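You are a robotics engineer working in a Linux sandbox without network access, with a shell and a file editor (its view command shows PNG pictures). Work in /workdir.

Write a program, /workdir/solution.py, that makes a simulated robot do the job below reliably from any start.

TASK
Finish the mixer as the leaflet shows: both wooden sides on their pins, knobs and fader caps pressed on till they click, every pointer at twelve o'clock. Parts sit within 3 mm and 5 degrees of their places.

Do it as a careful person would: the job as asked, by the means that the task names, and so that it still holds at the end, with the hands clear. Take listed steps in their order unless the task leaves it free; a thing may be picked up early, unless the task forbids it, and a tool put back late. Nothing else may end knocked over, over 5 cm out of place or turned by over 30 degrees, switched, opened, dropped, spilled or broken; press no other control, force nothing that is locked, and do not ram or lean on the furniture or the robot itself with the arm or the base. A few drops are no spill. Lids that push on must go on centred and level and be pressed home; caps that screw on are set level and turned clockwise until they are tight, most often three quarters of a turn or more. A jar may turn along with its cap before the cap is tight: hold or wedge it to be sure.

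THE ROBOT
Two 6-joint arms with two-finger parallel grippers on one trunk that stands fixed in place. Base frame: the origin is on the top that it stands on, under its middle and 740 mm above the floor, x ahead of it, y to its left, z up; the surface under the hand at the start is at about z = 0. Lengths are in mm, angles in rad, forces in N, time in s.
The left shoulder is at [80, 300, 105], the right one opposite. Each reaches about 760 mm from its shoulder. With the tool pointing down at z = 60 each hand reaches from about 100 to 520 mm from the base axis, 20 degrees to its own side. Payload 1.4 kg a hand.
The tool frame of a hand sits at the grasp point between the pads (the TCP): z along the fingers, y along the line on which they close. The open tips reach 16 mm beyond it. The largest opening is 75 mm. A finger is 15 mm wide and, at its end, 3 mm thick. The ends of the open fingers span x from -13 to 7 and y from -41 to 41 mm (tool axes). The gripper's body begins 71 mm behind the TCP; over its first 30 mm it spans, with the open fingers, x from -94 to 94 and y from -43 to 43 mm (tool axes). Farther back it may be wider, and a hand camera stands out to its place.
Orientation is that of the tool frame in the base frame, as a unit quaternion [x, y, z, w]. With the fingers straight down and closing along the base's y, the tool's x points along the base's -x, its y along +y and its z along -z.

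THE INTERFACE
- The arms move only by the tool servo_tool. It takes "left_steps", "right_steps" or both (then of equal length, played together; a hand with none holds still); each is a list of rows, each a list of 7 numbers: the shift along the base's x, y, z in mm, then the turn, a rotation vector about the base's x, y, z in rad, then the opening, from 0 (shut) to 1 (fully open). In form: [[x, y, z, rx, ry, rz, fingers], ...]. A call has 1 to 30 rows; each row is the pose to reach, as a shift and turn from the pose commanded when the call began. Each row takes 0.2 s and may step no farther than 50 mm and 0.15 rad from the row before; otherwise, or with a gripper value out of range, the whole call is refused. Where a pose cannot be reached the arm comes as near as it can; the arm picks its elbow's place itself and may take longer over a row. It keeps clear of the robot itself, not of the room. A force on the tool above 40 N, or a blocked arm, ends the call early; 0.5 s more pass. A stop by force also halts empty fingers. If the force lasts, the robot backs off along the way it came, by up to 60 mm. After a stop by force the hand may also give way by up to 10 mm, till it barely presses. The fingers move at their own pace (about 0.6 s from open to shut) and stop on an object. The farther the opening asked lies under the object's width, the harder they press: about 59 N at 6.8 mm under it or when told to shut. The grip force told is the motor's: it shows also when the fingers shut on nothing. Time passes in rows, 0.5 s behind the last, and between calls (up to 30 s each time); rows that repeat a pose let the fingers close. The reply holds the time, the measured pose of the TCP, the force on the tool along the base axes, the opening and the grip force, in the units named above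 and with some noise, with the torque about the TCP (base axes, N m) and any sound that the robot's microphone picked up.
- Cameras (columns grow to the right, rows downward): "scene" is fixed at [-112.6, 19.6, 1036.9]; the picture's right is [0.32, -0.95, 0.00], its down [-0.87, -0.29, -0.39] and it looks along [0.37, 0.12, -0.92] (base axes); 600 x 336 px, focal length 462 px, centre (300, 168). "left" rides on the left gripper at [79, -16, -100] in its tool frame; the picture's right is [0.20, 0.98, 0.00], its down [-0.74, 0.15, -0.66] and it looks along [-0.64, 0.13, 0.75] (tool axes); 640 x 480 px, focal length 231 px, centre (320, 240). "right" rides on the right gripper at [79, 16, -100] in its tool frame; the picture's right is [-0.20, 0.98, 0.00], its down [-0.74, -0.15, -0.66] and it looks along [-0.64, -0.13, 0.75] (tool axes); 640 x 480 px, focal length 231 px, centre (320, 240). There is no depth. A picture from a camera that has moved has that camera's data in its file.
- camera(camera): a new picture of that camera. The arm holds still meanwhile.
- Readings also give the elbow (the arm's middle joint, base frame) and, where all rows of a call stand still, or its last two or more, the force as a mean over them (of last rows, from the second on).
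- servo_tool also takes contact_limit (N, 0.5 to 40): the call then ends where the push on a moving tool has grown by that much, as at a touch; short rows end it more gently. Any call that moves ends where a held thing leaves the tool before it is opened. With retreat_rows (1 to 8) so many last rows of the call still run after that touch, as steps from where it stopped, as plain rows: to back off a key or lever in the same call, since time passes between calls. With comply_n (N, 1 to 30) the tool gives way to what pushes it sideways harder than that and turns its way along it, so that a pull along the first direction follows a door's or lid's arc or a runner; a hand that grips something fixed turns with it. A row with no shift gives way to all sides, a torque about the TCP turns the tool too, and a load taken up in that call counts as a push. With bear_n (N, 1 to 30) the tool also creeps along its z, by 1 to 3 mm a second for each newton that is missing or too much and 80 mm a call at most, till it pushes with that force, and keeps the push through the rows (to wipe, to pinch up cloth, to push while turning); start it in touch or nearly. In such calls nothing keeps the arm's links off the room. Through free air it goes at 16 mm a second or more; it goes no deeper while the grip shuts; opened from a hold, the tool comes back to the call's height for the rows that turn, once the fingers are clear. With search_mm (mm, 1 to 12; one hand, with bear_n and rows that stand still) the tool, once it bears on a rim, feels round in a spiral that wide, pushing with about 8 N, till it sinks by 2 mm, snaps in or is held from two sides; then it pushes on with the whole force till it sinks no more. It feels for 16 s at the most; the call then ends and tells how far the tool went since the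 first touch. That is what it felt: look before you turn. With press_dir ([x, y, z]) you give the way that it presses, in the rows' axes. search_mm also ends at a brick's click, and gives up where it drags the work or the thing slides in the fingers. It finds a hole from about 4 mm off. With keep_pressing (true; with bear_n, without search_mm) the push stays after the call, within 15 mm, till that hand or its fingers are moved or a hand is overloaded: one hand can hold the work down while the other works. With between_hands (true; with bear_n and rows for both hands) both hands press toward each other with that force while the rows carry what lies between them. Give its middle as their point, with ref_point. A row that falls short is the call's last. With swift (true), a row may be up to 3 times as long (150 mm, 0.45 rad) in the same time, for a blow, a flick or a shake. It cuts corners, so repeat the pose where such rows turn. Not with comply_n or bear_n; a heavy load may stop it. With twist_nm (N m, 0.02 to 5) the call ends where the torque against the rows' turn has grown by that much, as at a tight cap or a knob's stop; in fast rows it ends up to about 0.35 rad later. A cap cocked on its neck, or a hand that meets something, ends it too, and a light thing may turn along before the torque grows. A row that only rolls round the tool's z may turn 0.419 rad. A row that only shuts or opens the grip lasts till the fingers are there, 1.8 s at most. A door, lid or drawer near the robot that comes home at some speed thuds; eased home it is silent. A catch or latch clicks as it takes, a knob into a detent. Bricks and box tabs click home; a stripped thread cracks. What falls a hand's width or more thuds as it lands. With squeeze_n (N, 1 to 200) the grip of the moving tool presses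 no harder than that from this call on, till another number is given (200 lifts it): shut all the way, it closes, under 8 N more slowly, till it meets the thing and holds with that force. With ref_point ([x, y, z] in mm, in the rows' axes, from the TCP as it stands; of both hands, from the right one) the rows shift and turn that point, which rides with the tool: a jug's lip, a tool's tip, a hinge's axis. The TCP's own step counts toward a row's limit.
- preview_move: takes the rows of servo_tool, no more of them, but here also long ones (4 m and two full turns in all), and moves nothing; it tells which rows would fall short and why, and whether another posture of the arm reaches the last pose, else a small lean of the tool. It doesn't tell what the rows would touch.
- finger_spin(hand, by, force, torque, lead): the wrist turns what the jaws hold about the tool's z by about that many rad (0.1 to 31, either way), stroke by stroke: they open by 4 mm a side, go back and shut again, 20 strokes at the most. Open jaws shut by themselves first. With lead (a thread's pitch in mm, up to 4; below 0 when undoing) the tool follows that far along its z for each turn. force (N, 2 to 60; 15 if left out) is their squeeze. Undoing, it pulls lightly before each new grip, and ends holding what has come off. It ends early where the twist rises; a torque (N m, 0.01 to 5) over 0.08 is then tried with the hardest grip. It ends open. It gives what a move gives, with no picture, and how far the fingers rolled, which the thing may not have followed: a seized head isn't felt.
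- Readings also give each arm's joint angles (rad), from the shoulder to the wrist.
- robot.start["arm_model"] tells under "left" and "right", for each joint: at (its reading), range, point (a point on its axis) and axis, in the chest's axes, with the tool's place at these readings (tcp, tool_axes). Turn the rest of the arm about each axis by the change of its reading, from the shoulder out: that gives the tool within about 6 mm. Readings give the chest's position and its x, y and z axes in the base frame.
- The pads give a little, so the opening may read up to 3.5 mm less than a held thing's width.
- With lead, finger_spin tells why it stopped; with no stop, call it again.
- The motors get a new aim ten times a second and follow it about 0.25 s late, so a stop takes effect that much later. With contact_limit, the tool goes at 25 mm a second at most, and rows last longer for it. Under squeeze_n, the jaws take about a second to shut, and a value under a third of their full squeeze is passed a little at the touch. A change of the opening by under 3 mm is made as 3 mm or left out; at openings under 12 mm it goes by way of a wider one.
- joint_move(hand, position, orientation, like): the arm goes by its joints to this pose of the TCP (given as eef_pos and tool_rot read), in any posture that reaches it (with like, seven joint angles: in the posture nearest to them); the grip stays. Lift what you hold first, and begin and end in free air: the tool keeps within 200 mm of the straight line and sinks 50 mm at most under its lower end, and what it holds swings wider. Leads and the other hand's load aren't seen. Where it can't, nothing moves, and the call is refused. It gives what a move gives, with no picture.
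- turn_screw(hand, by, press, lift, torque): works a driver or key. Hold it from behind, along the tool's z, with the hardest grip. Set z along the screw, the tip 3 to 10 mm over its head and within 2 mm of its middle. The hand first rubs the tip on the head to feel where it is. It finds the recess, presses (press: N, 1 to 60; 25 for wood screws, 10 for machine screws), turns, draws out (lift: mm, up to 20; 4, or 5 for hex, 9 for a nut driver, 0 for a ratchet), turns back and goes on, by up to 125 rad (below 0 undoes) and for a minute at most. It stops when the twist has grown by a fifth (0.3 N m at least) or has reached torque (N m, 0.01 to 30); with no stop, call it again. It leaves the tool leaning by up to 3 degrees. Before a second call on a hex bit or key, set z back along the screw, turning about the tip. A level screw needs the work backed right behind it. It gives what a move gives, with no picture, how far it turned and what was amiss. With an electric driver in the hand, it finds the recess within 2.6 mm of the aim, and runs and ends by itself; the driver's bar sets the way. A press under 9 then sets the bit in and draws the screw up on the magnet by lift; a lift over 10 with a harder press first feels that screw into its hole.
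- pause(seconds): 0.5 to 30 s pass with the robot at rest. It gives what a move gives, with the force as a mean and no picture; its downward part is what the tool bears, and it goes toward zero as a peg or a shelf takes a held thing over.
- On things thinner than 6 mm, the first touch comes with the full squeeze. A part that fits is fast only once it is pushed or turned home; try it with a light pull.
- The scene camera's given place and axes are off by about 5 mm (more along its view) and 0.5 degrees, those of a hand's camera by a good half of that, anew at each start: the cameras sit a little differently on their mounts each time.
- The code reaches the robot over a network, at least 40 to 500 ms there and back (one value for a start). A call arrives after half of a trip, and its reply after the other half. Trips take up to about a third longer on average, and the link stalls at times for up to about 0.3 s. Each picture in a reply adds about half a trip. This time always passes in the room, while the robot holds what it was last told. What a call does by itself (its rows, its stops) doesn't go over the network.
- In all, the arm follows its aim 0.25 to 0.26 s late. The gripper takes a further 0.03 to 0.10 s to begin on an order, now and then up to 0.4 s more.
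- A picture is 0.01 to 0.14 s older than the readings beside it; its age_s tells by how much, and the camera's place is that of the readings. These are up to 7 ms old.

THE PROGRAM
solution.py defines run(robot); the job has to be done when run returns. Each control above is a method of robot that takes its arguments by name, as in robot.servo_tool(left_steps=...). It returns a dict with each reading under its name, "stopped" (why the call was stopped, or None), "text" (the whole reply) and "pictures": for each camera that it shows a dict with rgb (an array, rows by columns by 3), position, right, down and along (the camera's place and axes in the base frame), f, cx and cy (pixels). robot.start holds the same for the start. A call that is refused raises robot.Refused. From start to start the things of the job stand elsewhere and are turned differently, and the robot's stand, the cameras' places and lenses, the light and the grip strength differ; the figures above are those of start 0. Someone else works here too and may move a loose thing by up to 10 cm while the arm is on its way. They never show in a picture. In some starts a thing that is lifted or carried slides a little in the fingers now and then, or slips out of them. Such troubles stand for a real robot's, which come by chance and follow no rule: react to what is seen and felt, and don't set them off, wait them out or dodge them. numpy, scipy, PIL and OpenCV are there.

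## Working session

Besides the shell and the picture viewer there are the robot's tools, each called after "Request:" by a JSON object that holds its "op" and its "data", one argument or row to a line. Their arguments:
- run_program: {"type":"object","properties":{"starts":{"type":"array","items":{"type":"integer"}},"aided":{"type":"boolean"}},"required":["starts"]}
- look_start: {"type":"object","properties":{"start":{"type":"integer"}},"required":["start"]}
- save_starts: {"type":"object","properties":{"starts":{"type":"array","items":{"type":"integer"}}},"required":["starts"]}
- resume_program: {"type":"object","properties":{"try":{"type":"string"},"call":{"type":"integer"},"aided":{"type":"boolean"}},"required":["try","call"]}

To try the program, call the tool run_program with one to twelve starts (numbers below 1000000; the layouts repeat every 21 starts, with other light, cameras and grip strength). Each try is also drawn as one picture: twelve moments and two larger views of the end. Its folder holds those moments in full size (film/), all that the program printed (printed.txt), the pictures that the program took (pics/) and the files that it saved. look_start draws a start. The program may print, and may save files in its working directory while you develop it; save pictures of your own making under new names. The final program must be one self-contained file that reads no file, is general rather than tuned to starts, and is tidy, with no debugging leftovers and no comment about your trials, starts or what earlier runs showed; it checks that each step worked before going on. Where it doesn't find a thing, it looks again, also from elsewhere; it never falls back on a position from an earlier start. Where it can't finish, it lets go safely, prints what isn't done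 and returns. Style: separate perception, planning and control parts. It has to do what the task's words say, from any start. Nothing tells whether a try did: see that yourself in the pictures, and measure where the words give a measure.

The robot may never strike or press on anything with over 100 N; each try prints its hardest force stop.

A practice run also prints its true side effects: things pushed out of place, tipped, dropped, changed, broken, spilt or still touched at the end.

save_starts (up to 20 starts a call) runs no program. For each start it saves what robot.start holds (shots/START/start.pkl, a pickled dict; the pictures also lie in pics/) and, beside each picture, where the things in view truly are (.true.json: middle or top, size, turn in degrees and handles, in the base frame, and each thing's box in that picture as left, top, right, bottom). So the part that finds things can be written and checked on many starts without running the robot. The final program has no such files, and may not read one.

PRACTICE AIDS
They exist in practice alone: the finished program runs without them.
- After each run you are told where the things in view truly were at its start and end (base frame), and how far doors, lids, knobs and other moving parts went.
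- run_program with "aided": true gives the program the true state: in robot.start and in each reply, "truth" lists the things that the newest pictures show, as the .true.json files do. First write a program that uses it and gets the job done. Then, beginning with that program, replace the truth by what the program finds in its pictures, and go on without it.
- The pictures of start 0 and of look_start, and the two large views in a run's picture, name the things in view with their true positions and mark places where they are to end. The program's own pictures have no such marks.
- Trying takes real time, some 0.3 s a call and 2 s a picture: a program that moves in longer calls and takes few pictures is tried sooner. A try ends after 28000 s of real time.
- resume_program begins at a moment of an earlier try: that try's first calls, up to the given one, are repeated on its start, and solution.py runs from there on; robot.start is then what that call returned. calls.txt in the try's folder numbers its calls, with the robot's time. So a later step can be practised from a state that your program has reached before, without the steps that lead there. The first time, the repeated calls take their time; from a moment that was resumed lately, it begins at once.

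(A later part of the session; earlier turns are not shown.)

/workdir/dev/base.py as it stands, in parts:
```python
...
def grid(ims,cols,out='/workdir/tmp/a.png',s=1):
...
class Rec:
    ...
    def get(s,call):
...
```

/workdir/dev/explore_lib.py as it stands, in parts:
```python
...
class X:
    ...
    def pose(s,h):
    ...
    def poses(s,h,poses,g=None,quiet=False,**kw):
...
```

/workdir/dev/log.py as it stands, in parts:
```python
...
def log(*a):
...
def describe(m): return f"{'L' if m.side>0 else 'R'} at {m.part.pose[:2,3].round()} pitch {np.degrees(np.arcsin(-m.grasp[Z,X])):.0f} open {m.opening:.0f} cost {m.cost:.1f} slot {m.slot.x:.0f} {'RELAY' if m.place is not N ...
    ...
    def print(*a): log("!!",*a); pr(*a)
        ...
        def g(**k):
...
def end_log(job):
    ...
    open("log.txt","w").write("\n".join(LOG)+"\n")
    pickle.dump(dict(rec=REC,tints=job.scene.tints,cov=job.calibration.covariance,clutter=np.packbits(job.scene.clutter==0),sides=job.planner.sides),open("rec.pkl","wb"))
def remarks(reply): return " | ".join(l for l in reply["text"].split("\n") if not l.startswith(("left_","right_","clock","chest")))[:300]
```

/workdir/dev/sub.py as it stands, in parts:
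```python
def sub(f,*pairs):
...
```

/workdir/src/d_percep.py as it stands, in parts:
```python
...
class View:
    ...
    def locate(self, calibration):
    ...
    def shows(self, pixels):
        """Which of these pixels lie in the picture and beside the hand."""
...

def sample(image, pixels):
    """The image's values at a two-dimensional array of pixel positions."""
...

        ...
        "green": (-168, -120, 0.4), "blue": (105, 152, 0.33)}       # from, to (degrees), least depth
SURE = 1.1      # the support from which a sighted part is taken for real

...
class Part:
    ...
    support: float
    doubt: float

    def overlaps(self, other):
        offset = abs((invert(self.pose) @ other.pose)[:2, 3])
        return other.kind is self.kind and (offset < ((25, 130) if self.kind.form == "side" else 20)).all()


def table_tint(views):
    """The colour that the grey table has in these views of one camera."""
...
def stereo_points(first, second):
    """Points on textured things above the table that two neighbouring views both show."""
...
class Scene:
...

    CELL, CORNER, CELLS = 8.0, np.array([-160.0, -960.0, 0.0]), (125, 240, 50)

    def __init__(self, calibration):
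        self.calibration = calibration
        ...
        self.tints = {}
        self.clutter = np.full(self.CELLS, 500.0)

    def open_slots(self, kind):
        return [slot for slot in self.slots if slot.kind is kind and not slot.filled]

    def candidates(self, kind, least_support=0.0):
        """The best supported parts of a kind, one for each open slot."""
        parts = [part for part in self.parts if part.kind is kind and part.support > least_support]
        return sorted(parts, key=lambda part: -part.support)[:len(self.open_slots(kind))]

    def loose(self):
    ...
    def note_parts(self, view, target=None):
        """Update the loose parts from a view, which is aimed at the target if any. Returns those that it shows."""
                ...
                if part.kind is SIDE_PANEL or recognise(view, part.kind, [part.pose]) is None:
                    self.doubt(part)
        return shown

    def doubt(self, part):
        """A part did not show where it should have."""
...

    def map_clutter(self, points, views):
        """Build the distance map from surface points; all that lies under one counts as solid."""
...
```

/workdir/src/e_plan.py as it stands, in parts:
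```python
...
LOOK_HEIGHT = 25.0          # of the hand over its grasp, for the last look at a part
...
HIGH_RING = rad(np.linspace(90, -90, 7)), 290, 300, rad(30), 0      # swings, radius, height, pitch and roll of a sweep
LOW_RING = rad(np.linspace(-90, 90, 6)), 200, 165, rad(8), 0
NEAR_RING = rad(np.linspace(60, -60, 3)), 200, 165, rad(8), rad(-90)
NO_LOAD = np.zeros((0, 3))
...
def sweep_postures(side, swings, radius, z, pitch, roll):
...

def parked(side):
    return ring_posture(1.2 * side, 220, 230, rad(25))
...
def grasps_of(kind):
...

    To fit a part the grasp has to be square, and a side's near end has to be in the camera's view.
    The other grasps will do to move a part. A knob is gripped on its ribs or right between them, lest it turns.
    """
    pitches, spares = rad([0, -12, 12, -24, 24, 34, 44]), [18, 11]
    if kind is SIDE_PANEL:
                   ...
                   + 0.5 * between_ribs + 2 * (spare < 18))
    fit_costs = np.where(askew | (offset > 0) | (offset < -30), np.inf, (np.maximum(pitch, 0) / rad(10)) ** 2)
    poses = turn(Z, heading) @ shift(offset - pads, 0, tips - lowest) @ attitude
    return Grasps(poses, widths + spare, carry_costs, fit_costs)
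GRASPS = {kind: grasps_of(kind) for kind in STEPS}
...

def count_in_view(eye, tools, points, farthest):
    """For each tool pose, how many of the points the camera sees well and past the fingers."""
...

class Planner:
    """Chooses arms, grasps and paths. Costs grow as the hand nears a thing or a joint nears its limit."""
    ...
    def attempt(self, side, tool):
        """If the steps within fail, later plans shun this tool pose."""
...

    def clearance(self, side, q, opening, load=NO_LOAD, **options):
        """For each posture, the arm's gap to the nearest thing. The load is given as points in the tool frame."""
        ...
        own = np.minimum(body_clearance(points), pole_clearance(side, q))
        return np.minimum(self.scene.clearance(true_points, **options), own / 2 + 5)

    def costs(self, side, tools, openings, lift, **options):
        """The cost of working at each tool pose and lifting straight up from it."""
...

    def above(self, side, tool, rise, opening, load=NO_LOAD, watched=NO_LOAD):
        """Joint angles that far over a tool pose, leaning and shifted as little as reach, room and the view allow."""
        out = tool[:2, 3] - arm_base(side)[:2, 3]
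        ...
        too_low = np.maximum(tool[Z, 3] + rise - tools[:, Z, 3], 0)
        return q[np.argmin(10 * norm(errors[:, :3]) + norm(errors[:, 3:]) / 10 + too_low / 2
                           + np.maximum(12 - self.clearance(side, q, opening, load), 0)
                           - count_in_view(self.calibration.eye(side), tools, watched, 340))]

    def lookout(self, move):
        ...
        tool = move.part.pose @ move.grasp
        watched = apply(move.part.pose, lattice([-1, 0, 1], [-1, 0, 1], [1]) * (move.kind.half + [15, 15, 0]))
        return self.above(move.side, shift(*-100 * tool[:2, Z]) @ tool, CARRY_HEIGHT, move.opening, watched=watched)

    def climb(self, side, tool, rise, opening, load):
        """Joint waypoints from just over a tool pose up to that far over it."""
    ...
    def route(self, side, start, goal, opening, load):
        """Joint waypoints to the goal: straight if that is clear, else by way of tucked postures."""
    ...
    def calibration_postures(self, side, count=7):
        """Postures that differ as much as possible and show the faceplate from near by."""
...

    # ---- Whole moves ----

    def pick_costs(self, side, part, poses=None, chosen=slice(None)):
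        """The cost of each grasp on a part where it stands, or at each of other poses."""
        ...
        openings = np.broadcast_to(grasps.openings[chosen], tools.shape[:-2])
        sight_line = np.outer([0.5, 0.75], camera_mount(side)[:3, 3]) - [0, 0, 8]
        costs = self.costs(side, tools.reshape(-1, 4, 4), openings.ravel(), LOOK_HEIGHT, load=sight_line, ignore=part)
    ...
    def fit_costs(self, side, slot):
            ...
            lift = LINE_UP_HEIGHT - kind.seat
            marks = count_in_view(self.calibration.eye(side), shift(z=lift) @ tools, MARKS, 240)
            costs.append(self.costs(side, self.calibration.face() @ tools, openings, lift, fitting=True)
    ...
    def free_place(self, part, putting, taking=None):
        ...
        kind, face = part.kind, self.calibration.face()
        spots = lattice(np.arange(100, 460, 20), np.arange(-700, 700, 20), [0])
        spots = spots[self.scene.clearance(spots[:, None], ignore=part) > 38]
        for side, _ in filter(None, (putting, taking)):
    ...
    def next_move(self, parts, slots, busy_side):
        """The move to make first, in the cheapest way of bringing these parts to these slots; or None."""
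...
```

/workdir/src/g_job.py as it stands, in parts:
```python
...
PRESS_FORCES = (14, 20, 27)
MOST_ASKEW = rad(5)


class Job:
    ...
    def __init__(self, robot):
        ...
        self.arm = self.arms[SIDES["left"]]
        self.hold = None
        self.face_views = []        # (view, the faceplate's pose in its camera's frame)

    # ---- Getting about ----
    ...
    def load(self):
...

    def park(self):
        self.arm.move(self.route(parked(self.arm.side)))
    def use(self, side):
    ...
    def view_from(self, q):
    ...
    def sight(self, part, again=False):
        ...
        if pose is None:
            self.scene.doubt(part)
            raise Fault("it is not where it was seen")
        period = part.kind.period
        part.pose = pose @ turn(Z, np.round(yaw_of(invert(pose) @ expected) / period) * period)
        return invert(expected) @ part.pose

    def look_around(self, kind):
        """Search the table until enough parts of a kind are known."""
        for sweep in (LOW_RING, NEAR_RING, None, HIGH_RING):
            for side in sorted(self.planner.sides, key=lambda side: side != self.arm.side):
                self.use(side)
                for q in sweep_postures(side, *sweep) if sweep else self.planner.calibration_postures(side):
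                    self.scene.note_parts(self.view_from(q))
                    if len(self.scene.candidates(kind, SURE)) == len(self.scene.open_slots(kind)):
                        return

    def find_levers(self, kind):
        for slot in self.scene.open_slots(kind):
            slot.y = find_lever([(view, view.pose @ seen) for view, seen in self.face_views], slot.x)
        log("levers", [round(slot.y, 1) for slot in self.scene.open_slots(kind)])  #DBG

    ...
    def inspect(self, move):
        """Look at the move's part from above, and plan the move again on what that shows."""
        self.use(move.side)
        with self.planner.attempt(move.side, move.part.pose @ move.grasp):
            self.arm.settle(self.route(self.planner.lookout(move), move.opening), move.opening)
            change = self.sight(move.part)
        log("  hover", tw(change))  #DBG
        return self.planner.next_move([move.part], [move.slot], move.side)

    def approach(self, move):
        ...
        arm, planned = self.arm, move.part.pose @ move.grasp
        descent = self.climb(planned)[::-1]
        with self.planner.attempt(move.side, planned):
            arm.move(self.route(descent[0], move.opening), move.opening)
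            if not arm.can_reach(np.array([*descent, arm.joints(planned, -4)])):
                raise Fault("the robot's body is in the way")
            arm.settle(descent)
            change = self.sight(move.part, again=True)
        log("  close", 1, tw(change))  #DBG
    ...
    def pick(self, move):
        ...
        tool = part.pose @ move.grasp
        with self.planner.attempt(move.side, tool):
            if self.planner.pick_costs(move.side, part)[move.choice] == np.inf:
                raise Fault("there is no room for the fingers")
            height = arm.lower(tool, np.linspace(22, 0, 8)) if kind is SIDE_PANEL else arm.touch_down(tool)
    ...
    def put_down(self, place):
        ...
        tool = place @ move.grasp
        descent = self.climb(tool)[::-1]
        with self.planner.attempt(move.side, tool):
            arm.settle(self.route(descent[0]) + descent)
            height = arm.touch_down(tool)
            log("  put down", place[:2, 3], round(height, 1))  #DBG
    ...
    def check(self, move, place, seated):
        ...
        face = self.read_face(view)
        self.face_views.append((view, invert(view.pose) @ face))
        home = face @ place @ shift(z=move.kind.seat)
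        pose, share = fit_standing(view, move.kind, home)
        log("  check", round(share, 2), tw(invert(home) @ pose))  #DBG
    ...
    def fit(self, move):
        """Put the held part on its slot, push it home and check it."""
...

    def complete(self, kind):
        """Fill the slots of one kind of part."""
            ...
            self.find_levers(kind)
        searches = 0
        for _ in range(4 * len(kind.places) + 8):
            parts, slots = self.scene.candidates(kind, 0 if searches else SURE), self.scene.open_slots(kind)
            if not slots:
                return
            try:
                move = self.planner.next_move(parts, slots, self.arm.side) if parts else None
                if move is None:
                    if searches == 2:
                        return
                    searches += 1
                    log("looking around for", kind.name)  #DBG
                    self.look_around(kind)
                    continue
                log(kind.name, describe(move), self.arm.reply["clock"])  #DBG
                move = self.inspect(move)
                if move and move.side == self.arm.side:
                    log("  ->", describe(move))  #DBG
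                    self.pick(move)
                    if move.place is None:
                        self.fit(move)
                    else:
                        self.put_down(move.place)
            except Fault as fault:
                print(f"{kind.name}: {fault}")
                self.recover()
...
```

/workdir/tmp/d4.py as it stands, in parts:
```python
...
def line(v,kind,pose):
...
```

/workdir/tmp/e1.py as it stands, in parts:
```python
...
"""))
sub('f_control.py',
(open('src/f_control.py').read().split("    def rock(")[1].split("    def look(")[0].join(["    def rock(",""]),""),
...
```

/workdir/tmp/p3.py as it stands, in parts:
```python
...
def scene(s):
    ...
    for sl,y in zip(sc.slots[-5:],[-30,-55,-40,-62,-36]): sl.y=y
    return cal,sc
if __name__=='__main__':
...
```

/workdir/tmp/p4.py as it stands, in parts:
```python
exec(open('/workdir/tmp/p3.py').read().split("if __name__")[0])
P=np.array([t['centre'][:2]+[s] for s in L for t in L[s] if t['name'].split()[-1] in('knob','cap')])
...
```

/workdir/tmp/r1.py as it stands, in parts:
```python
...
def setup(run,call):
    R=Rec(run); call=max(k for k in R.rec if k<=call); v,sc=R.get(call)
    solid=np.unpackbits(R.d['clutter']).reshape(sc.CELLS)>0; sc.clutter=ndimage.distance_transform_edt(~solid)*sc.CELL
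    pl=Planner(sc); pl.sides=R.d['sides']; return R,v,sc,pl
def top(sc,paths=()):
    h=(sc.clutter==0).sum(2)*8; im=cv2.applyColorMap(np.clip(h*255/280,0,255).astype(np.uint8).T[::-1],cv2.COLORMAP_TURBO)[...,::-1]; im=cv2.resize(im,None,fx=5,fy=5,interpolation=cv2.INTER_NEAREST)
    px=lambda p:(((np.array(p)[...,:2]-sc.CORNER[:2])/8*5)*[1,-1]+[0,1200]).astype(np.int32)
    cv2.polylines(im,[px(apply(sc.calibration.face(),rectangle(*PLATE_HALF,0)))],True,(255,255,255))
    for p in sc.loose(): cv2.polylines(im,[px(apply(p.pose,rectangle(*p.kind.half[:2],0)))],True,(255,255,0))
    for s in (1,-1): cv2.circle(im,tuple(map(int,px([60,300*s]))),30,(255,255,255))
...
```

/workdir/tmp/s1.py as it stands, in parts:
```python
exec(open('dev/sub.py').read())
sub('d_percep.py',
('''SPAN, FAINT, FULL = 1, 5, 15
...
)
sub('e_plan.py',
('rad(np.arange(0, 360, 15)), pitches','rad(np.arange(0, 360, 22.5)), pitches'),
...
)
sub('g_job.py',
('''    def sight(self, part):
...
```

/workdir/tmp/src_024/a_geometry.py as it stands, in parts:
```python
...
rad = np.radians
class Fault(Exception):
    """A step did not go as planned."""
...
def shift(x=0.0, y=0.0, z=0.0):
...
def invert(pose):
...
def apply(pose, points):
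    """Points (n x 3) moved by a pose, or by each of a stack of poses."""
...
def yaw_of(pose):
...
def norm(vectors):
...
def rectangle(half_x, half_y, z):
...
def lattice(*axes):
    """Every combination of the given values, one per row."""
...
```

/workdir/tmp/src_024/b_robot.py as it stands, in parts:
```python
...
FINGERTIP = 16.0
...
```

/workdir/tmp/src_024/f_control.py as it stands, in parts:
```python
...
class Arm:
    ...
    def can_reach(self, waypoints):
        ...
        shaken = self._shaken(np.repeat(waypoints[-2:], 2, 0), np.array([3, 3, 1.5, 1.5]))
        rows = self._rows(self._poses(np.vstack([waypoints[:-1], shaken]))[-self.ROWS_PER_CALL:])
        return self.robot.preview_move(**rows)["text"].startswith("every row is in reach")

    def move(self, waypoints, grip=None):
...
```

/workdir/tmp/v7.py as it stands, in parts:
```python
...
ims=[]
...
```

View /workdir/tmp/a.png

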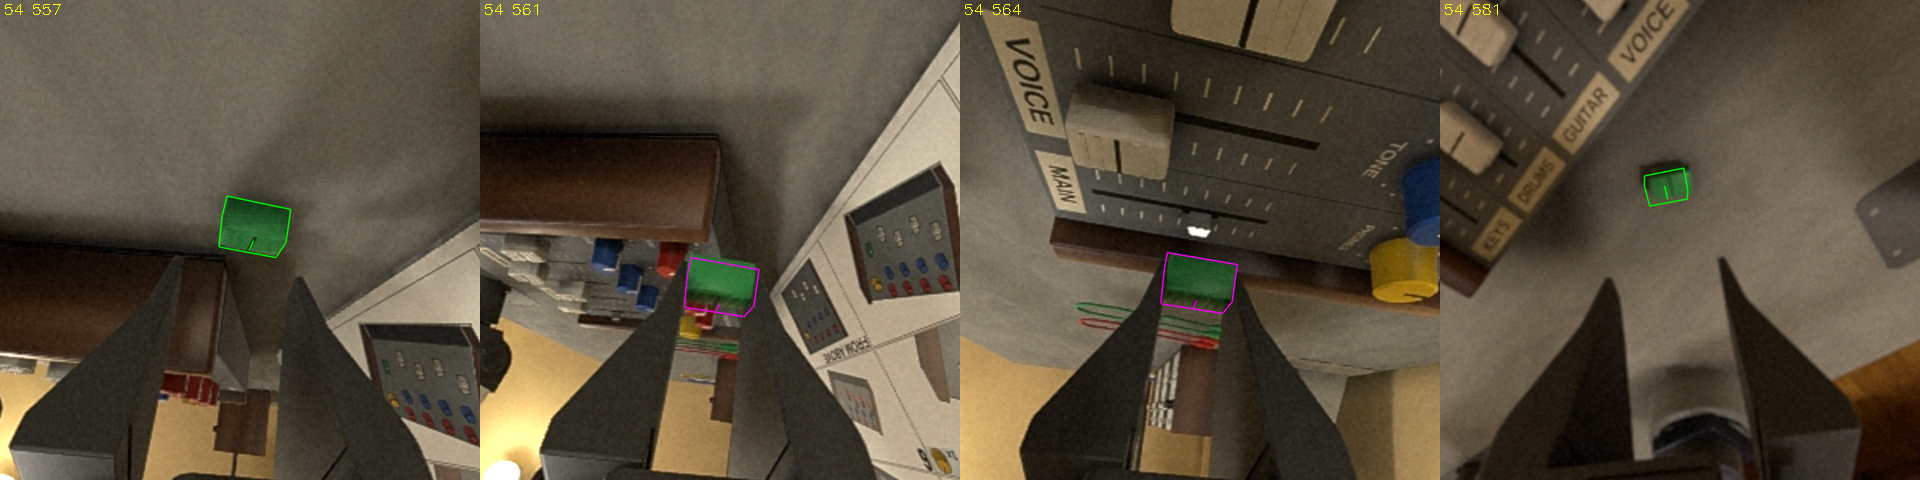

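```bash
cd /workdir; cat > tmp/s2.py <<'E'
exec(open('dev/sub.py').read())
sub('d_percep.py',
('''def sample(image, pixels):''','''def in_view(eye, tools, points, farthest):
    """For each tool pose and point, whether the hand's camera would see it well and past the fingers."""
    rays = apply(invert(tools), points) - eye[:3, 3]
    directions = rays @ eye[:3, :3]
    framed = (abs(directions[..., :2]) < directions[..., 2:] * [1.3, 0.98]).all(-1)
    at_fingers = eye[:3, 3] + rays * (eye[X, 3] - FINGER_FRONT) / np.maximum(-rays[..., :1], 1e-3)
    hidden = (at_fingers[..., Z] < 30) & (abs(at_fingers[..., Y]) < 14 + 0.45 * abs(FINGERTIP - at_fingers[..., Z]))
    return framed & ~hidden & (norm(rays) < farthest)


def sample(image, pixels):'''),
('# the support from which a sighted part','# the trust from which a sighted part'),
('''    doubt: float

''','''    doubt: float
    misses: int = 0     # how often it was singled out and came to nothing

    @property
    def trust(self):
        return self.support / 3 ** self.misses

'''),
('''    CELL, CORNER, CELLS = 8.0, np.array([-160.0, -960.0, 0.0]), (125, 240, 50)
''','''    CELL, CORNER, CELLS = 8.0, np.array([-160.0, -960.0, 0.0]), (125, 240, 50)
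    SPOTS = lattice(np.arange(-20, 660, 20), np.arange(-760, 761, 20), [0])
'''),
('''        self.clutter = np.full(self.CELLS, 500.0)
''','''        self.clutter = np.full(self.CELLS, 500.0)
        self.unseen = np.ones(len(self.SPOTS))      # the odds that a part there has gone unnoticed
'''),
('''    def candidates(self, kind, least_support=0.0):
        """The best supported parts of a kind, one for each open slot."""
        parts = [part for part in self.parts if part.kind is kind and part.support > least_support]
        return sorted(parts, key=lambda part: -part.support)[:len(self.open_slots(kind))]
''','''    def candidates(self, kind, least_trust=0.0):
        """The most trusted parts of a kind, one for each open slot."""
        parts = [part for part in self.parts if part.kind is kind and part.trust > least_trust]
        return sorted(parts, key=lambda part: -part.trust)[:len(self.open_slots(kind))]
'''),
('''                    self.doubt(part)
        return shown
''','''                    self.doubt(part)
        self.unseen *= 1 - self.sight_chances(view.side, view.tool[None])[0]
        return shown
'''),
('''    def map_clutter(self''','''    def suspect(self, pose, radius, odds):
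        """A part may be anywhere this near to a pose."""
        self.unseen += odds * (norm(self.SPOTS[:, :2] - pose[:2, 3]) < radius)

    def visible(self, side, tools, points, farthest, ignore=None):
        """For each tool pose and point low over the table, whether the hand's camera has a clear view of it."""
        eye = self.calibration.eye(side)
        visible = in_view(eye, tools, points, farthest)
        i, j = np.nonzero(visible)
        rays = (tools @ eye)[i, :3, 3] - points[j]
        lines = points[j, None] + np.array([[8], [22], [36], [52], [80]]) * (rays / rays[:, Z:])[:, None]
        visible[i, j] = (self.clearance(lines, ignore) > 5) & (body_clearance(lines) > -10)
        return visible

    def sight_chances(self, side, tools):
        """For each tool pose and spot of the table, the chance that a view would find a small part there."""
        distances = norm((tools @ self.calibration.eye(side))[:, None, :3, 3] - self.SPOTS)
        return self.visible(side, tools, self.SPOTS, 480) * 0.8 * np.exp(-(distances / 380) ** 4)

    def map_clutter(self'''),
)
s=open('src/e_plan.py').read(); a=s.index('def count_in_view'); b=s.index('class Planner'); open('src/e_plan.py','w').write(s[:a]+s[b:])
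sub('e_plan.py',
('''def parked(side):''','''def search_postures():
    """Postures all round a base from which the hand's camera looks at the table."""
    rings = ((200, 165, 8), (280, 165, 5), (350, 150, 5), (410, 150, 15), (470, 150, 28), (290, 260, 28))
    swings = rad(np.arange(-105, 106, 15))
    return np.vstack([sweep_postures(1, swings, radius, z, rad(pitch), rad(roll))
                      for radius, z, pitch in rings for roll in (-100, -50, 0, 50, 100)])


def parked(side):'''),
('rad([0, -12, 12, -24, 24, 34, 44])','rad([0, -12, 12, -24, 24, -36, 34, 44])'),
('''    fit_costs = np.where(askew | (offset > 0) | (offset < -30), np.inf, (np.maximum(pitch, 0) / rad(10)) ** 2)
''','''    unfit = askew | (abs(pitch) > rad(25)) | (offset > 0) | (offset < -30)
    fit_costs = np.where(unfit, np.inf, (np.maximum(pitch, 0) / rad(10)) ** 2)
'''),
("To fit a part the grasp has to be square, and a side's near end has to be in the camera's view.\n    The other grasps will do to move a part. A knob is gripped on its ribs or right between them, lest it turns.",
 "To fit a part the grasp has to be square and not too steep, and a side's near end has to be in the camera's view.\n    The other grasps will do to move a part. A knob is gripped on its ribs or right between them, lest it turns."),
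('''    def clearance(self, side, q, opening, load=NO_LOAD, **options):''','''    def clearance(self, side, q, opening, load=NO_LOAD, leeway=0.0, **options):'''),
('np.minimum(self.scene.clearance(true_points, **options), own / 2 + 5)','np.minimum(self.scene.clearance(true_points, leeway=leeway, **options), (own + leeway) / 2 + 5)'),
('''    def above(self, side, tool, rise, opening, load=NO_LOAD, watched=NO_LOAD):
        """Joint angles that far over a tool pose, leaning and shifted as little as reach, room and the view allow."""''',
'''    def above(self, side, tool, rise, opening, load=NO_LOAD, watched=None):
        """Joint angles that far over a tool pose, leaning and shifted as little as reach and room allow.

        If a part is to be watched, the view of it counts too.
        """'''),
('''        return q[np.argmin(10 * norm(errors[:, :3]) + norm(errors[:, 3:]) / 10 + too_low / 2
                           + np.maximum(12 - self.clearance(side, q, opening, load), 0)
                           - count_in_view(self.calibration.eye(side), tools, watched, 340))]
''','''        costs = (10 * norm(errors[:, :3]) + norm(errors[:, 3:]) / 10 + too_low / 2
                 + np.maximum(12 - self.clearance(side, q, opening, load), 0))
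        if watched:
            points = apply(watched.pose, lattice([-1, 0, 1], [-1, 0, 1], [1]) * (watched.kind.half + [15, 15, 0]))
            costs -= 1.5 * self.scene.visible(side, tools, points, 340, ignore=watched).sum(1)
        return q[costs.argmin()]
'''),
('''        watched = apply(move.part.pose, lattice([-1, 0, 1], [-1, 0, 1], [1]) * (move.kind.half + [15, 15, 0]))
''',''),
('move.opening, watched=watched)','move.opening, watched=move.part)'),
('''    # ---- Whole moves ----
''','''    def next_view(self, busy_side):
        """The side and joint angles from which a missing part is likeliest to show; it is likelier near the mixer."""
        scene, q, options = self.scene, search_postures(), []
        odds = scene.unseen * np.exp(-norm(scene.SPOTS - self.calibration.face()[:3, 3]) / 200)
        for side in self.sides:
            free = q[self.clearance(side, q, 0) > 14]
            gains = scene.sight_chances(side, self.calibration.tool(side, free)) @ odds
            options.append((gains.max() * (1.5 if side == busy_side else 1), side, free[gains.argmax()]))
        return max(options, key=lambda option: option[0])[1:]

    # ---- Whole moves ----
'''),
('np.outer([0.5, 0.75], camera_mount(side)[:3, 3]) - [0, 0, 8]','np.linspace([8, 0, FINGERTIP], camera_mount(side)[:3, 3] - [0, 0, LOOK_HEIGHT], 9)[2:7]'),
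('count_in_view(self.calibration.eye(side), shift(z=lift) @ tools, MARKS, 240)','in_view(self.calibration.eye(side), shift(z=lift) @ tools, MARKS, 240).sum(1)'),
('''        spots = lattice(np.arange(100, 460, 20), np.arange(-700, 700, 20), [0])
''','''        spots = self.scene.SPOTS[(self.scene.unseen < 0.5) & (abs(self.scene.SPOTS[:, X] - 270) < 180)]
'''),
)
sub('f_control.py',
('''        rows = self._rows(self._poses(np.vstack([waypoints[:-1], shaken]))[-self.ROWS_PER_CALL:])
        return self.robot.preview_move(**rows)["text"].startswith("every row is in reach")
''','''        path, last = self._poses(waypoints[:-1]), forward(shaken)
        rows = self._rows(np.concatenate([path[::-1 - len(path) // self.ROWS_PER_CALL][::-1], last]))
        return self.robot.preview_move(**rows)["text"].startswith("every row is in reach")
'''),
)
sub('g_job.py',
('''            self.scene.doubt(part)
            raise Fault("it is not where it was seen")
        period = part.kind.period
''','''            part.misses += 1
            self.scene.doubt(part)
            self.scene.suspect(expected, STRAY, 3)
            raise Fault("it is not where it was seen")
        period, part.misses = part.kind.period, 0
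'''),
('MOST_ASKEW = rad(5)\n','MOST_ASKEW = rad(5)\nSTRAY = 120.0       # how far from where it was a part is looked for first\n'),
('''    def look_around(self, kind):
        """Search the table until enough parts of a kind are known."""
        for sweep in (LOW_RING, NEAR_RING, None, HIGH_RING):
            for side in sorted(self.planner.sides, key=lambda side: side != self.arm.side):
                self.use(side)
                for q in sweep_postures(side, *sweep) if sweep else self.planner.calibration_postures(side):
                    self.scene.note_parts(self.view_from(q))
                    if len(self.scene.candidates(kind, SURE)) == len(self.scene.open_slots(kind)):
                        return
''','''    def look_around(self, kind):
        """Search the table for a part of a kind. Returns the parts that it found, else the likeliest ones."""
        for part in self.scene.parts:
            if part.kind is kind:
                self.scene.suspect(part.pose, 30, 2 * part.trust)
        for _ in range(12):
            side, q = self.planner.next_view(self.arm.side)
            log("  view", side, q.round(2).tolist())  #DBG
            self.use(side)
            self.scene.note_parts(self.view_from(q))
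            if found := self.scene.candidates(kind, SURE):
                return found
        return self.scene.candidates(kind)
'''),
('''        """Look at the move's part from above, and plan the move again on what that shows."""
''','''        """Look at the move's part from above, and plan the move again on what that shows.

        Returns that move if this arm can make it, else None.
        """
'''),
('''        return self.planner.next_move([move.part], [move.slot], move.side)
''','''        for _ in range(12):
            move = self.planner.next_move([move.part], [move.slot], move.side)
            if move is None or move.side != self.arm.side:
                break
            tool = move.part.pose @ move.grasp
            if self.arm.can_reach(np.array([*self.way_down(tool, move.opening), self.arm.joints(tool, -4)])):
                return move
            log("  refused", describe(move))  #DBG
            self.planner.setbacks.append((move.side, tool))
        return None
'''),
('''        descent = self.climb(planned)[::-1]
        with self.planner.attempt(move.side, planned):
            arm.move(self.route(descent[0], move.opening), move.opening)
            if not arm.can_reach(np.array([*descent, arm.joints(planned, -4)])):
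                raise Fault("the robot's body is in the way")
            arm.settle(descent)
''','''        with self.planner.attempt(move.side, planned):
            arm.settle(self.way_down(planned, move.opening), move.opening)
'''),
('''    def park(self):''','''    def way_down(self, tool, opening=None):
        """Waypoints from here to just over a tool pose."""
        descent = self.climb(tool)[::-1]
        return self.route(descent[0], opening) + descent[1:]

    def park(self):'''),
('''        descent = self.climb(tool)[::-1]
        with self.planner.attempt(move.side, tool):
            arm.settle(self.route(descent[0]) + descent)
''','''        with self.planner.attempt(move.side, tool):
            arm.settle(self.way_down(tool))
'''),
('''        self.face_views.append((view, invert(view.pose) @ face))
''','''        self.face_views.append((view, invert(view.pose) @ face))
        self.scene.note_parts(view)
'''),
('''                self.hold = None
                arm.look()  #DBG
''','''                self.hold = None
                self.scene.suspect(arm.tool, STRAY, 3)
'''),
('''        searches = 0
        for _ in range(4 * len(kind.places) + 8):
            parts, slots = self.scene.candidates(kind, 0 if searches else SURE), self.scene.open_slots(kind)
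            if not slots:
                return
            try:
                move = self.planner.next_move(parts, slots, self.arm.side) if parts else None
                if move is None:
                    if searches == 2:
                        return
                    searches += 1
                    log("looking around for", kind.name)  #DBG
                    self.look_around(kind)
                    continue
                log(kind.name, describe(move), self.arm.reply["clock"])  #DBG
                move = self.inspect(move)
                if move and move.side == self.arm.side:
                    log("  ->", describe(move))  #DBG
                    self.pick(move)
                    if move.place is None:
                        self.fit(move)
                    else:
                        self.put_down(move.place)
            except Fault as fault:
''','''        for _ in range(4 * len(kind.places) + 8):
            if not self.scene.open_slots(kind):
                return
            try:
                self.advance(kind)
            except Fault as fault:
'''),
('''    def complete(self, kind):''','''    def advance(self, kind):
        """Bring one part of a kind to its slot, or nearer to it."""
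        if not self.scene.candidates(kind, SURE): log("looking around for", kind.name)  #DBG
        parts = self.scene.candidates(kind, SURE) or self.look_around(kind)
        if not parts:
            raise Fault("none was found")
        move = self.planner.next_move(parts, self.scene.open_slots(kind), self.arm.side)
        if move is None:
            for part in parts:
                part.misses += 1
            raise Fault("none can be reached")
        log(kind.name, describe(move), self.arm.reply["clock"])  #DBG
        if move := self.inspect(move):
            log("  ->", describe(move))  #DBG
            self.pick(move)
            if move.place is None:
                self.fit(move)
            else:
                self.put_down(move.place)

    def complete(self, kind):'''),
)
E
python3 tmp/s2.py && dev/build.sh; cat > tmp/u1.py <<'E'
exec(open('/workdir/tmp/r1.py').read())
R,v,sc,pl=setup(sys.argv[1],105); t=time.time()
print(joint_margin(search_postures()).min())
for c in R.rec:
    if c<=105: w,_=R.get(c); w.locate(sc.calibration); sc.unseen*=1-sc.sight_chances(w.side,w.tool[None])[0]
print(time.time()-t)
def im():
    a=cv2.applyColorMap(np.uint8(np.clip(sc.unseen,0,1).reshape(34,-1)*255)[::-1,::-1],cv2.COLORMAP_TURBO)[...,::-1]; return cv2.resize(a,None,fx=7,fy=7,interpolation=cv2.INTER_NEAREST)
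ims=[im()]; side=1; P=np.array([[445,65,0.]])
for i in range(12):
    t=time.time(); side,q=pl.next_view(side); T=sc.calibration.tool(side,q); sc.unseen*=1-sc.sight_chances(side,T[None])[0]
    print(side,q.round(2),T[:3,3].round(),round(time.time()-t,1),sc.visible(side,T[None],P,400)[0])
    if i in(2,5,11): ims.append(im())
grid(ims,2)
E
python3 tmp/u1.py 024_start52
```

```text
1940 solution.py
0.1094810447406862
0.5175468921661377
1 [-0.26  0.51  1.12  1.03 -0.   -0.87] [544. 194. 165.] 0.7 [ True]
1 [ 0.26  0.49  1.1   1.29 -0.   -0.  ] [471. 402. 155.] 0.7 [False]
1 [-0.79  0.51  1.12  1.03 -0.   -1.75] [454. -50. 181.] 0.7 [ True]
-1 [-0.26  0.49  1.1   1.29  0.    0.  ] [ 459. -413.  150.] 0.7 [False]
-1 [ 0.26  0.49  1.1   1.29 -0.   -0.  ] [ 461. -199.  150.] 0.7 [False]
-1 [-0.26  0.51  1.12  1.03 -0.   -0.  ] [ 516. -429.  151.] 0.7 [False]
-1 [ 1.31  0.51  1.12  1.03  0.   -0.  ] [190. 153. 142.] 0.7 [False]
-1 [0.79 0.49 1.1  1.29 0.   1.75] [422.  -8. 161.] 0.7 [ True]
-1 [ 1.31 -0.22  1.85  1.38  0.   -0.87] [ 86. -82. 163.] 0.7 [False]
1 [ 0.52  0.49  1.1   1.29 -0.    0.  ] [430. 506. 155.] 0.7 [False]
1 [0.   0.41 1.22 1.43 0.   1.75] [474. 249. 160.] 0.7 [False]
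1 [-1.31  0.49  1.1   1.29 -0.   -0.  ] [ 158. -113.  148.] 0.7 [False]
```

View /workdir/tmp/a.png

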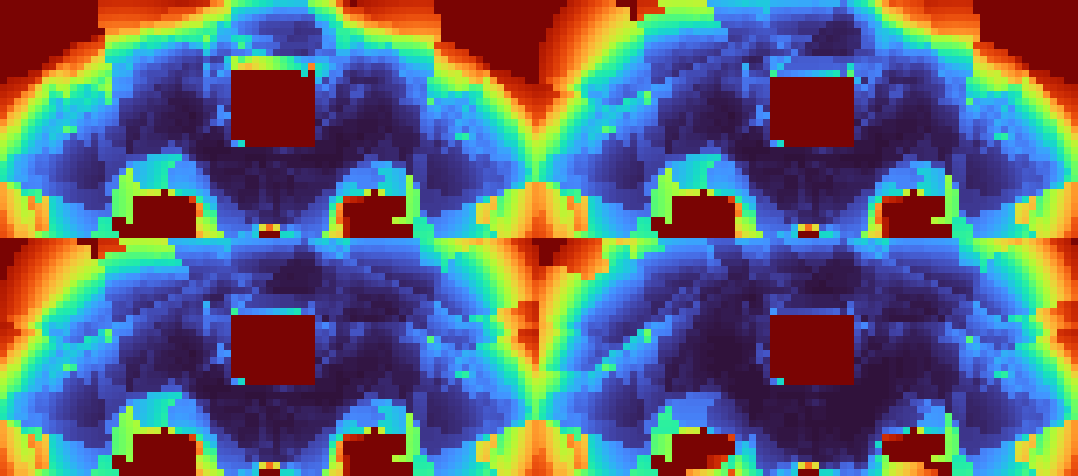

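```bash
cd /workdir; sed -i 's/job.scene.clutter==0/job.scene.clutter<0/' dev/log.py; python3 - <<'E'
s=open('tmp/r1.py').read()
s=s.replace("solid=np.unpackbits(R.d['clutter']).reshape(sc.CELLS)>0; sc.clutter=ndimage.distance_transform_edt(~solid)*sc.CELL",
"""solid=np.unpackbits(R.d['clutter']).reshape(sc.CELLS)>0
    if solid.any(): sc.clutter=(ndimage.distance_transform_edt(~solid)-ndimage.distance_transform_edt(solid))*sc.CELL
    else:
        V=[R.get(c)[0] for c in list(R.rec)[:32]]
        for w in V: w.locate(sc.calibration)
        sw=[V[0:7],V[7:13],V[16:23],V[23:29]]; sc.map_clutter(np.vstack([stereo_points(*p) for s in sw for p in zip(s,s[1:])]),V)
    sc.unseen[:]=0""").replace("sc.clutter==0","sc.clutter<0")
open('tmp/r1.py','w').write(s)
s=open('tmp/u1.py').read().replace("t=time.time()\nprint","t=time.time(); sc.unseen[:]=1\nprint"); open('tmp/u1.py','w').write(s)
s=open('tmp/p3.py').read().replace("    return cal,sc","    sc.unseen[:]=0\n    return cal,sc"); open('tmp/p3.py','w').write(s)
E
python3 tmp/u1.py 024_start52; (python3 tmp/p3.py 0 1 2 3 4 5 6 7 8 9 10 > tmp/o1.txt 2>&1 &  python3 tmp/p3.py 11 12 13 14 15 16 17 18 19 20 > tmp/o2.txt 2>&1; wait; cat tmp/o1.txt tmp/o2.txt | cut -c1-200)
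```

```text
0.1094810447406862
0.6495466232299805
1 [-0.79  0.51  1.12  1.03 -0.   -1.75] [454. -50. 181.] 0.8 [ True]
1 [ 0.    0.41  1.22  1.43  0.   -0.87] [438. 326. 154.] 0.9 [False]
-1 [ 0.    0.41  1.22  1.43  0.   -1.75] [ 465. -262.  156.] 0.9 [False]
-1 [0.   0.49 1.1  1.29 0.   0.  ] [ 474. -306.  151.] 0.9 [False]
-1 [ 1.31 -0.22  1.85  1.38  0.   -0.87] [ 86. -82. 163.] 0.9 [False]
-1 [ 0.26  0.49  1.1   1.29 -0.    0.87] [ 485. -228.  154.] 0.9 [False]
1 [ 0.52  0.49  1.1   1.29 -0.    0.  ] [430. 506. 155.] 0.9 [False]
1 [-1.05  0.41  1.22  1.43 -0.    1.75] [221. -86. 155.] 0.9 [False]
1 [ 0.52  0.41  1.22  1.43 -0.    1.75] [444. 465. 160.] 0.9 [False]
1 [-0.79  0.41  1.22  1.43  0.   -1.75] [377.  31. 157.] 0.9 [ True]
1 [-1.31 -0.22  1.85  1.38 -0.    0.87] [ 79.  68. 167.] 0.9 [False]
1 [ 1.57 -0.22  1.85  1.38  0.   -1.75] [ 19. 567. 175.] 0.9 [False]
0 [1, -1] 7s vias 0 gap 24: bR6/12 gL9
1 [1, -1] 7s vias 1 gap 14: bR*14/-12 yL8/12 wR5/12
2 [1, -1] 6s vias 0 gap 14: rL7/-12
3 [1, -1] 6s vias 1 gap 29: 
4 [1, -1] 6s vias 1 gap 23: bL8/-12
5 [1, -1] 8s vias 1 gap 5: wL*20/-12 wR5/12 bR8/12
6 [1, -1] 6s vias 0 gap 18: 
7 [1, -1] 8s vias 0 gap 14: 
8 [1, -1] 7s vias 1 gap 12: gL5/12
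9 [-1] 5s vias 0 gap 29: wR*17/34
10 [1, -1] 9s vias 0 gap 17: gL*34/44
11 [1, -1] 6s vias 0 gap 14: rR7/-24
12 [1, -1] 6s vias 0 gap 11: gR8/12
13 [1, -1] 7s vias 0 gap 24: 
14 [1, -1] 7s vias 0 gap 21: wR9/-12
15 [1, -1] 7s vias 0 gap 15: rR7
16 [1, -1] 8s vias 1 gap 8: wL*19/12 yL5
17 [1, -1] 7s vias 0 gap 17: rR7/24 bR7/-12
18 [1, -1] 7s vias 0 gap 14: 
19 [1, -1] 5s vias 0 gap 21: wR5 rR7/-12 gR5/-12
20 [1, -1] 9s vias 3 gap 7: rR13
```

```bash
cd /workdir; cat > tmp/u2.py <<'E'
exec(open('/workdir/tmp/r1.py').read())
R,v,sc,pl=setup('024_start52',496); w,_=R.get(223); w.locate(sc.calibration)
n=len(sc.parts); sh=sc.note_parts(w); g=[p for p in sh if p.kind is STEPS[5]][0]; print(g.pose[:2,3],g.support,(invert(sc.calibration.face())@g.pose)[:2,3],np.degrees(yaw_of(g.pose)))
G=GRASPS[g.kind]
for side in (1,-1):
    c=pl.pick_costs(side,g); f=pl.fit_costs(side,sc.open_slots(g.kind)[0])[0]
    tools=g.pose@G.poses; c0=pl.costs(side,tools,G.openings,25,ignore=g)+G.carry_costs
    for i in list(np.argsort(c)[:4])+list(np.argsort(c0)[:3]):
        print(side,round(c[i],1),round(c0[i],1),'fit',round(f[i],1),'pitch',round(np.degrees(np.arcsin(-G.poses[i][Z,X]))),'head',round(np.degrees(np.arctan2(-tools[i,0,1],tools[i,1,1]))),G.openings[i])
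m=pl.next_move([g],sc.open_slots(g.kind),1); print(m.side,m.cost,m.place is not None)
grid([top(sc)],1,s=.7)
E
python3 tmp/u2.py
```

```text
[455.55  59.73] 2.116360887034674 [-75.82 123.55] 159.3904092639134
1 46.6 46.6 fit inf pitch 44 head -111 25.0
1 46.6 46.6 fit inf pitch 44 head -111 32.0
1 inf inf fit inf pitch 0 head 159 42.0
1 inf inf fit inf pitch 0 head 159 35.0
1 inf 13.0 fit inf pitch 12 head 2 46.0
1 inf 13.9 fit inf pitch 12 head 2 39.0
1 46.6 46.6 fit inf pitch 44 head -111 25.0
-1 inf inf fit 1.3 pitch 0 head 159 42.0
-1 inf inf fit 1.3 pitch 0 head 159 35.0
-1 inf inf fit 2.3 pitch -12 head 159 42.0
-1 inf inf fit 2.3 pitch -12 head 159 35.0
-1 inf inf fit 1.3 pitch 0 head 159 42.0
-1 inf inf fit 1.3 pitch 0 head 159 35.0
-1 inf inf fit 2.3 pitch -12 head 159 42.0
1 64.15084366887858 True
```

View /workdir/tmp/a.png

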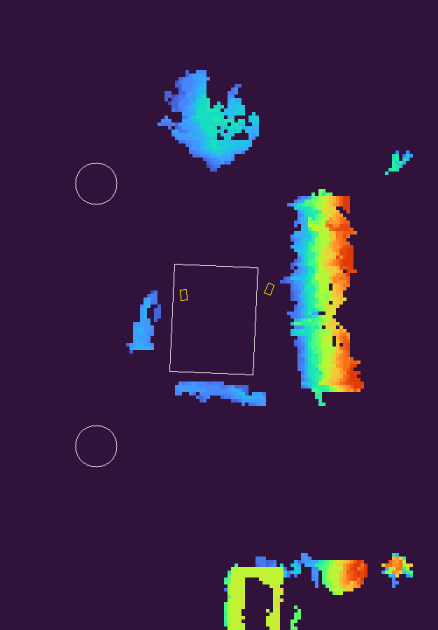

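```bash
cd /workdir; python3 tmp/v7.py 024_start52:223,268,103,70; python3 - <<'E'
import pickle
L=pickle.load(open('/workdir/tmp/layouts.pkl','rb'))
import numpy as np
print([ (t['name'],t['centre'],t.get('size'),t['yaw']) for t in L[10] if t['name'].split()[0] not in('red','blue','white','yellow')])
for s in range(21):
    m=L[s][0]; a=np.radians(m['yaw']); R=np.array([[np.cos(a),np.sin(a)],[-np.sin(a),np.cos(a)]])
    o=[]
    for t in L[s][1:]:
        if t['name'].split()[-1] in('knob','cap'):
            p=R@(np.array(t['centre'][:2])-m['centre'][:2]); d=np.linalg.norm(np.maximum(abs(p)-[122.5,95],0))
            if d<45: o.append((t['name'][:5],p.round().tolist(),round(d)))
    if o: print(s,o)
E
```

```text
[('mixer', [320.0, -6.0, 31.0], [245.0, 190.0, 61.0], -92.0), ('walnut side panel', [153.0, -48.0, 27.0], [16.0, 190.0, 54.0], -14.0), ('walnut side panel', [335.0, -173.0, 27.0], [16.0, 190.0, 54.0], -99.0), ('green fader cap', [445.0, 65.0, 7.0], [14.0, 24.0, 14.0], 159.0)]
1 [('blue ', [155.0, -0.0], 32)]
2 [('green', [-141.0, 134.0], 43)]
5 [('blue ', [15.0, -135.0], 40)]
7 [('white', [-160.0, 21.0], 38)]
10 [('white', [-159.0, -57.0], 37), ('green', [-75.0, 122.0], 27)]
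11 [('red m', [-165.0, -11.0], 43)]
12 [('green', [-156.0, 111.0], 37)]
17 [('blue ', [160.0, 8.0], 37), ('white', [-91.0, -132.0], 37)]
20 [('red m', [-142.0, 129.0], 39), ('blue ', [165.0, 107.0], 44), ('white', [77.0, 136.0], 41)]
```

View /workdir/tmp/a.png

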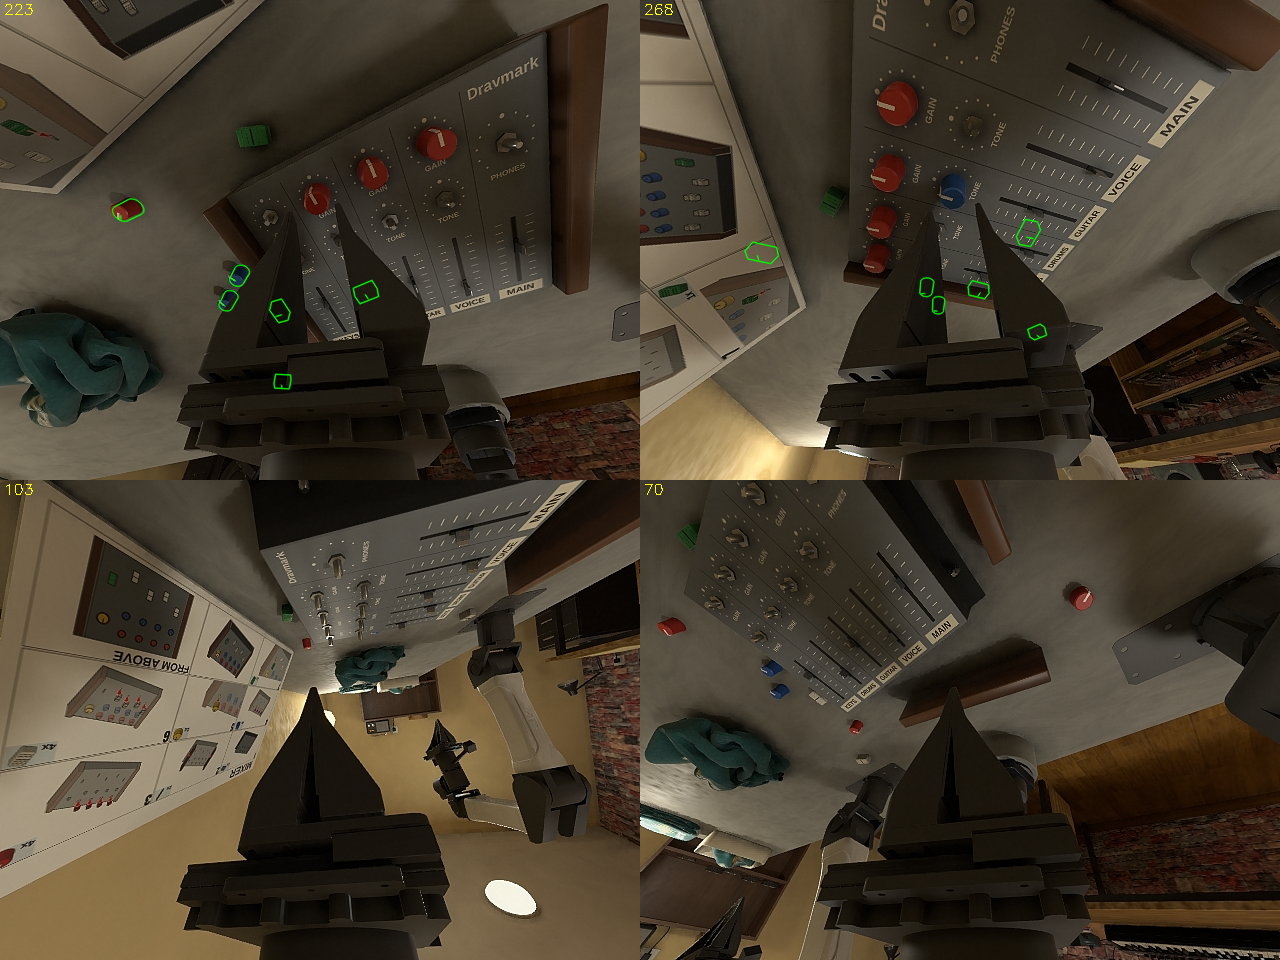

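```bash
cd /workdir; cat > tmp/u3.py <<'E'
exec(open('/workdir/tmp/r1.py').read())
ims=[]
for run in sys.argv[1:]:
    R,v,sc,pl=setup(run,105); V=[R.get(c)[0] for c in list(R.rec)[:32]]
    for w in V: w.locate(sc.calibration)
    sw=[V[0:7],V[7:13],V[16:23],V[23:29]]; im=np.full((320,320,3),255,np.uint8); y0=sc.calibration.face()[1,3]
    j=int((y0+50+960)/8); solid=sc.clutter[:,j]<0
    for i,k in np.argwhere(solid): x=int(-160+8*i-420); cv2.rectangle(im,(x,319-8*k),(x+7,312-8*k),(215,215,215),-1)
    for s,col in zip(sw,((255,0,0),(0,160,0),(0,0,255),(0,0,0))):
        P=np.vstack([stereo_points(*p) for p in zip(s,s[1:])]); P=P[(abs(P[:,1]-y0-50)<25)&(P[:,0]>420)&(P[:,0]<739)&(P[:,2]<319)]
        im[319-P[:,2].astype(int),P[:,0].astype(int)-420]=col
    for x in (500,550,600): cv2.line(im,(x-420,319),(x-420,305),(0,0,0))
    ims.append(im)
grid(ims,4)
E
python3 tmp/u3.py 024_start52 024_start54 024_start44 024_start46
```

```text
(no output)
```

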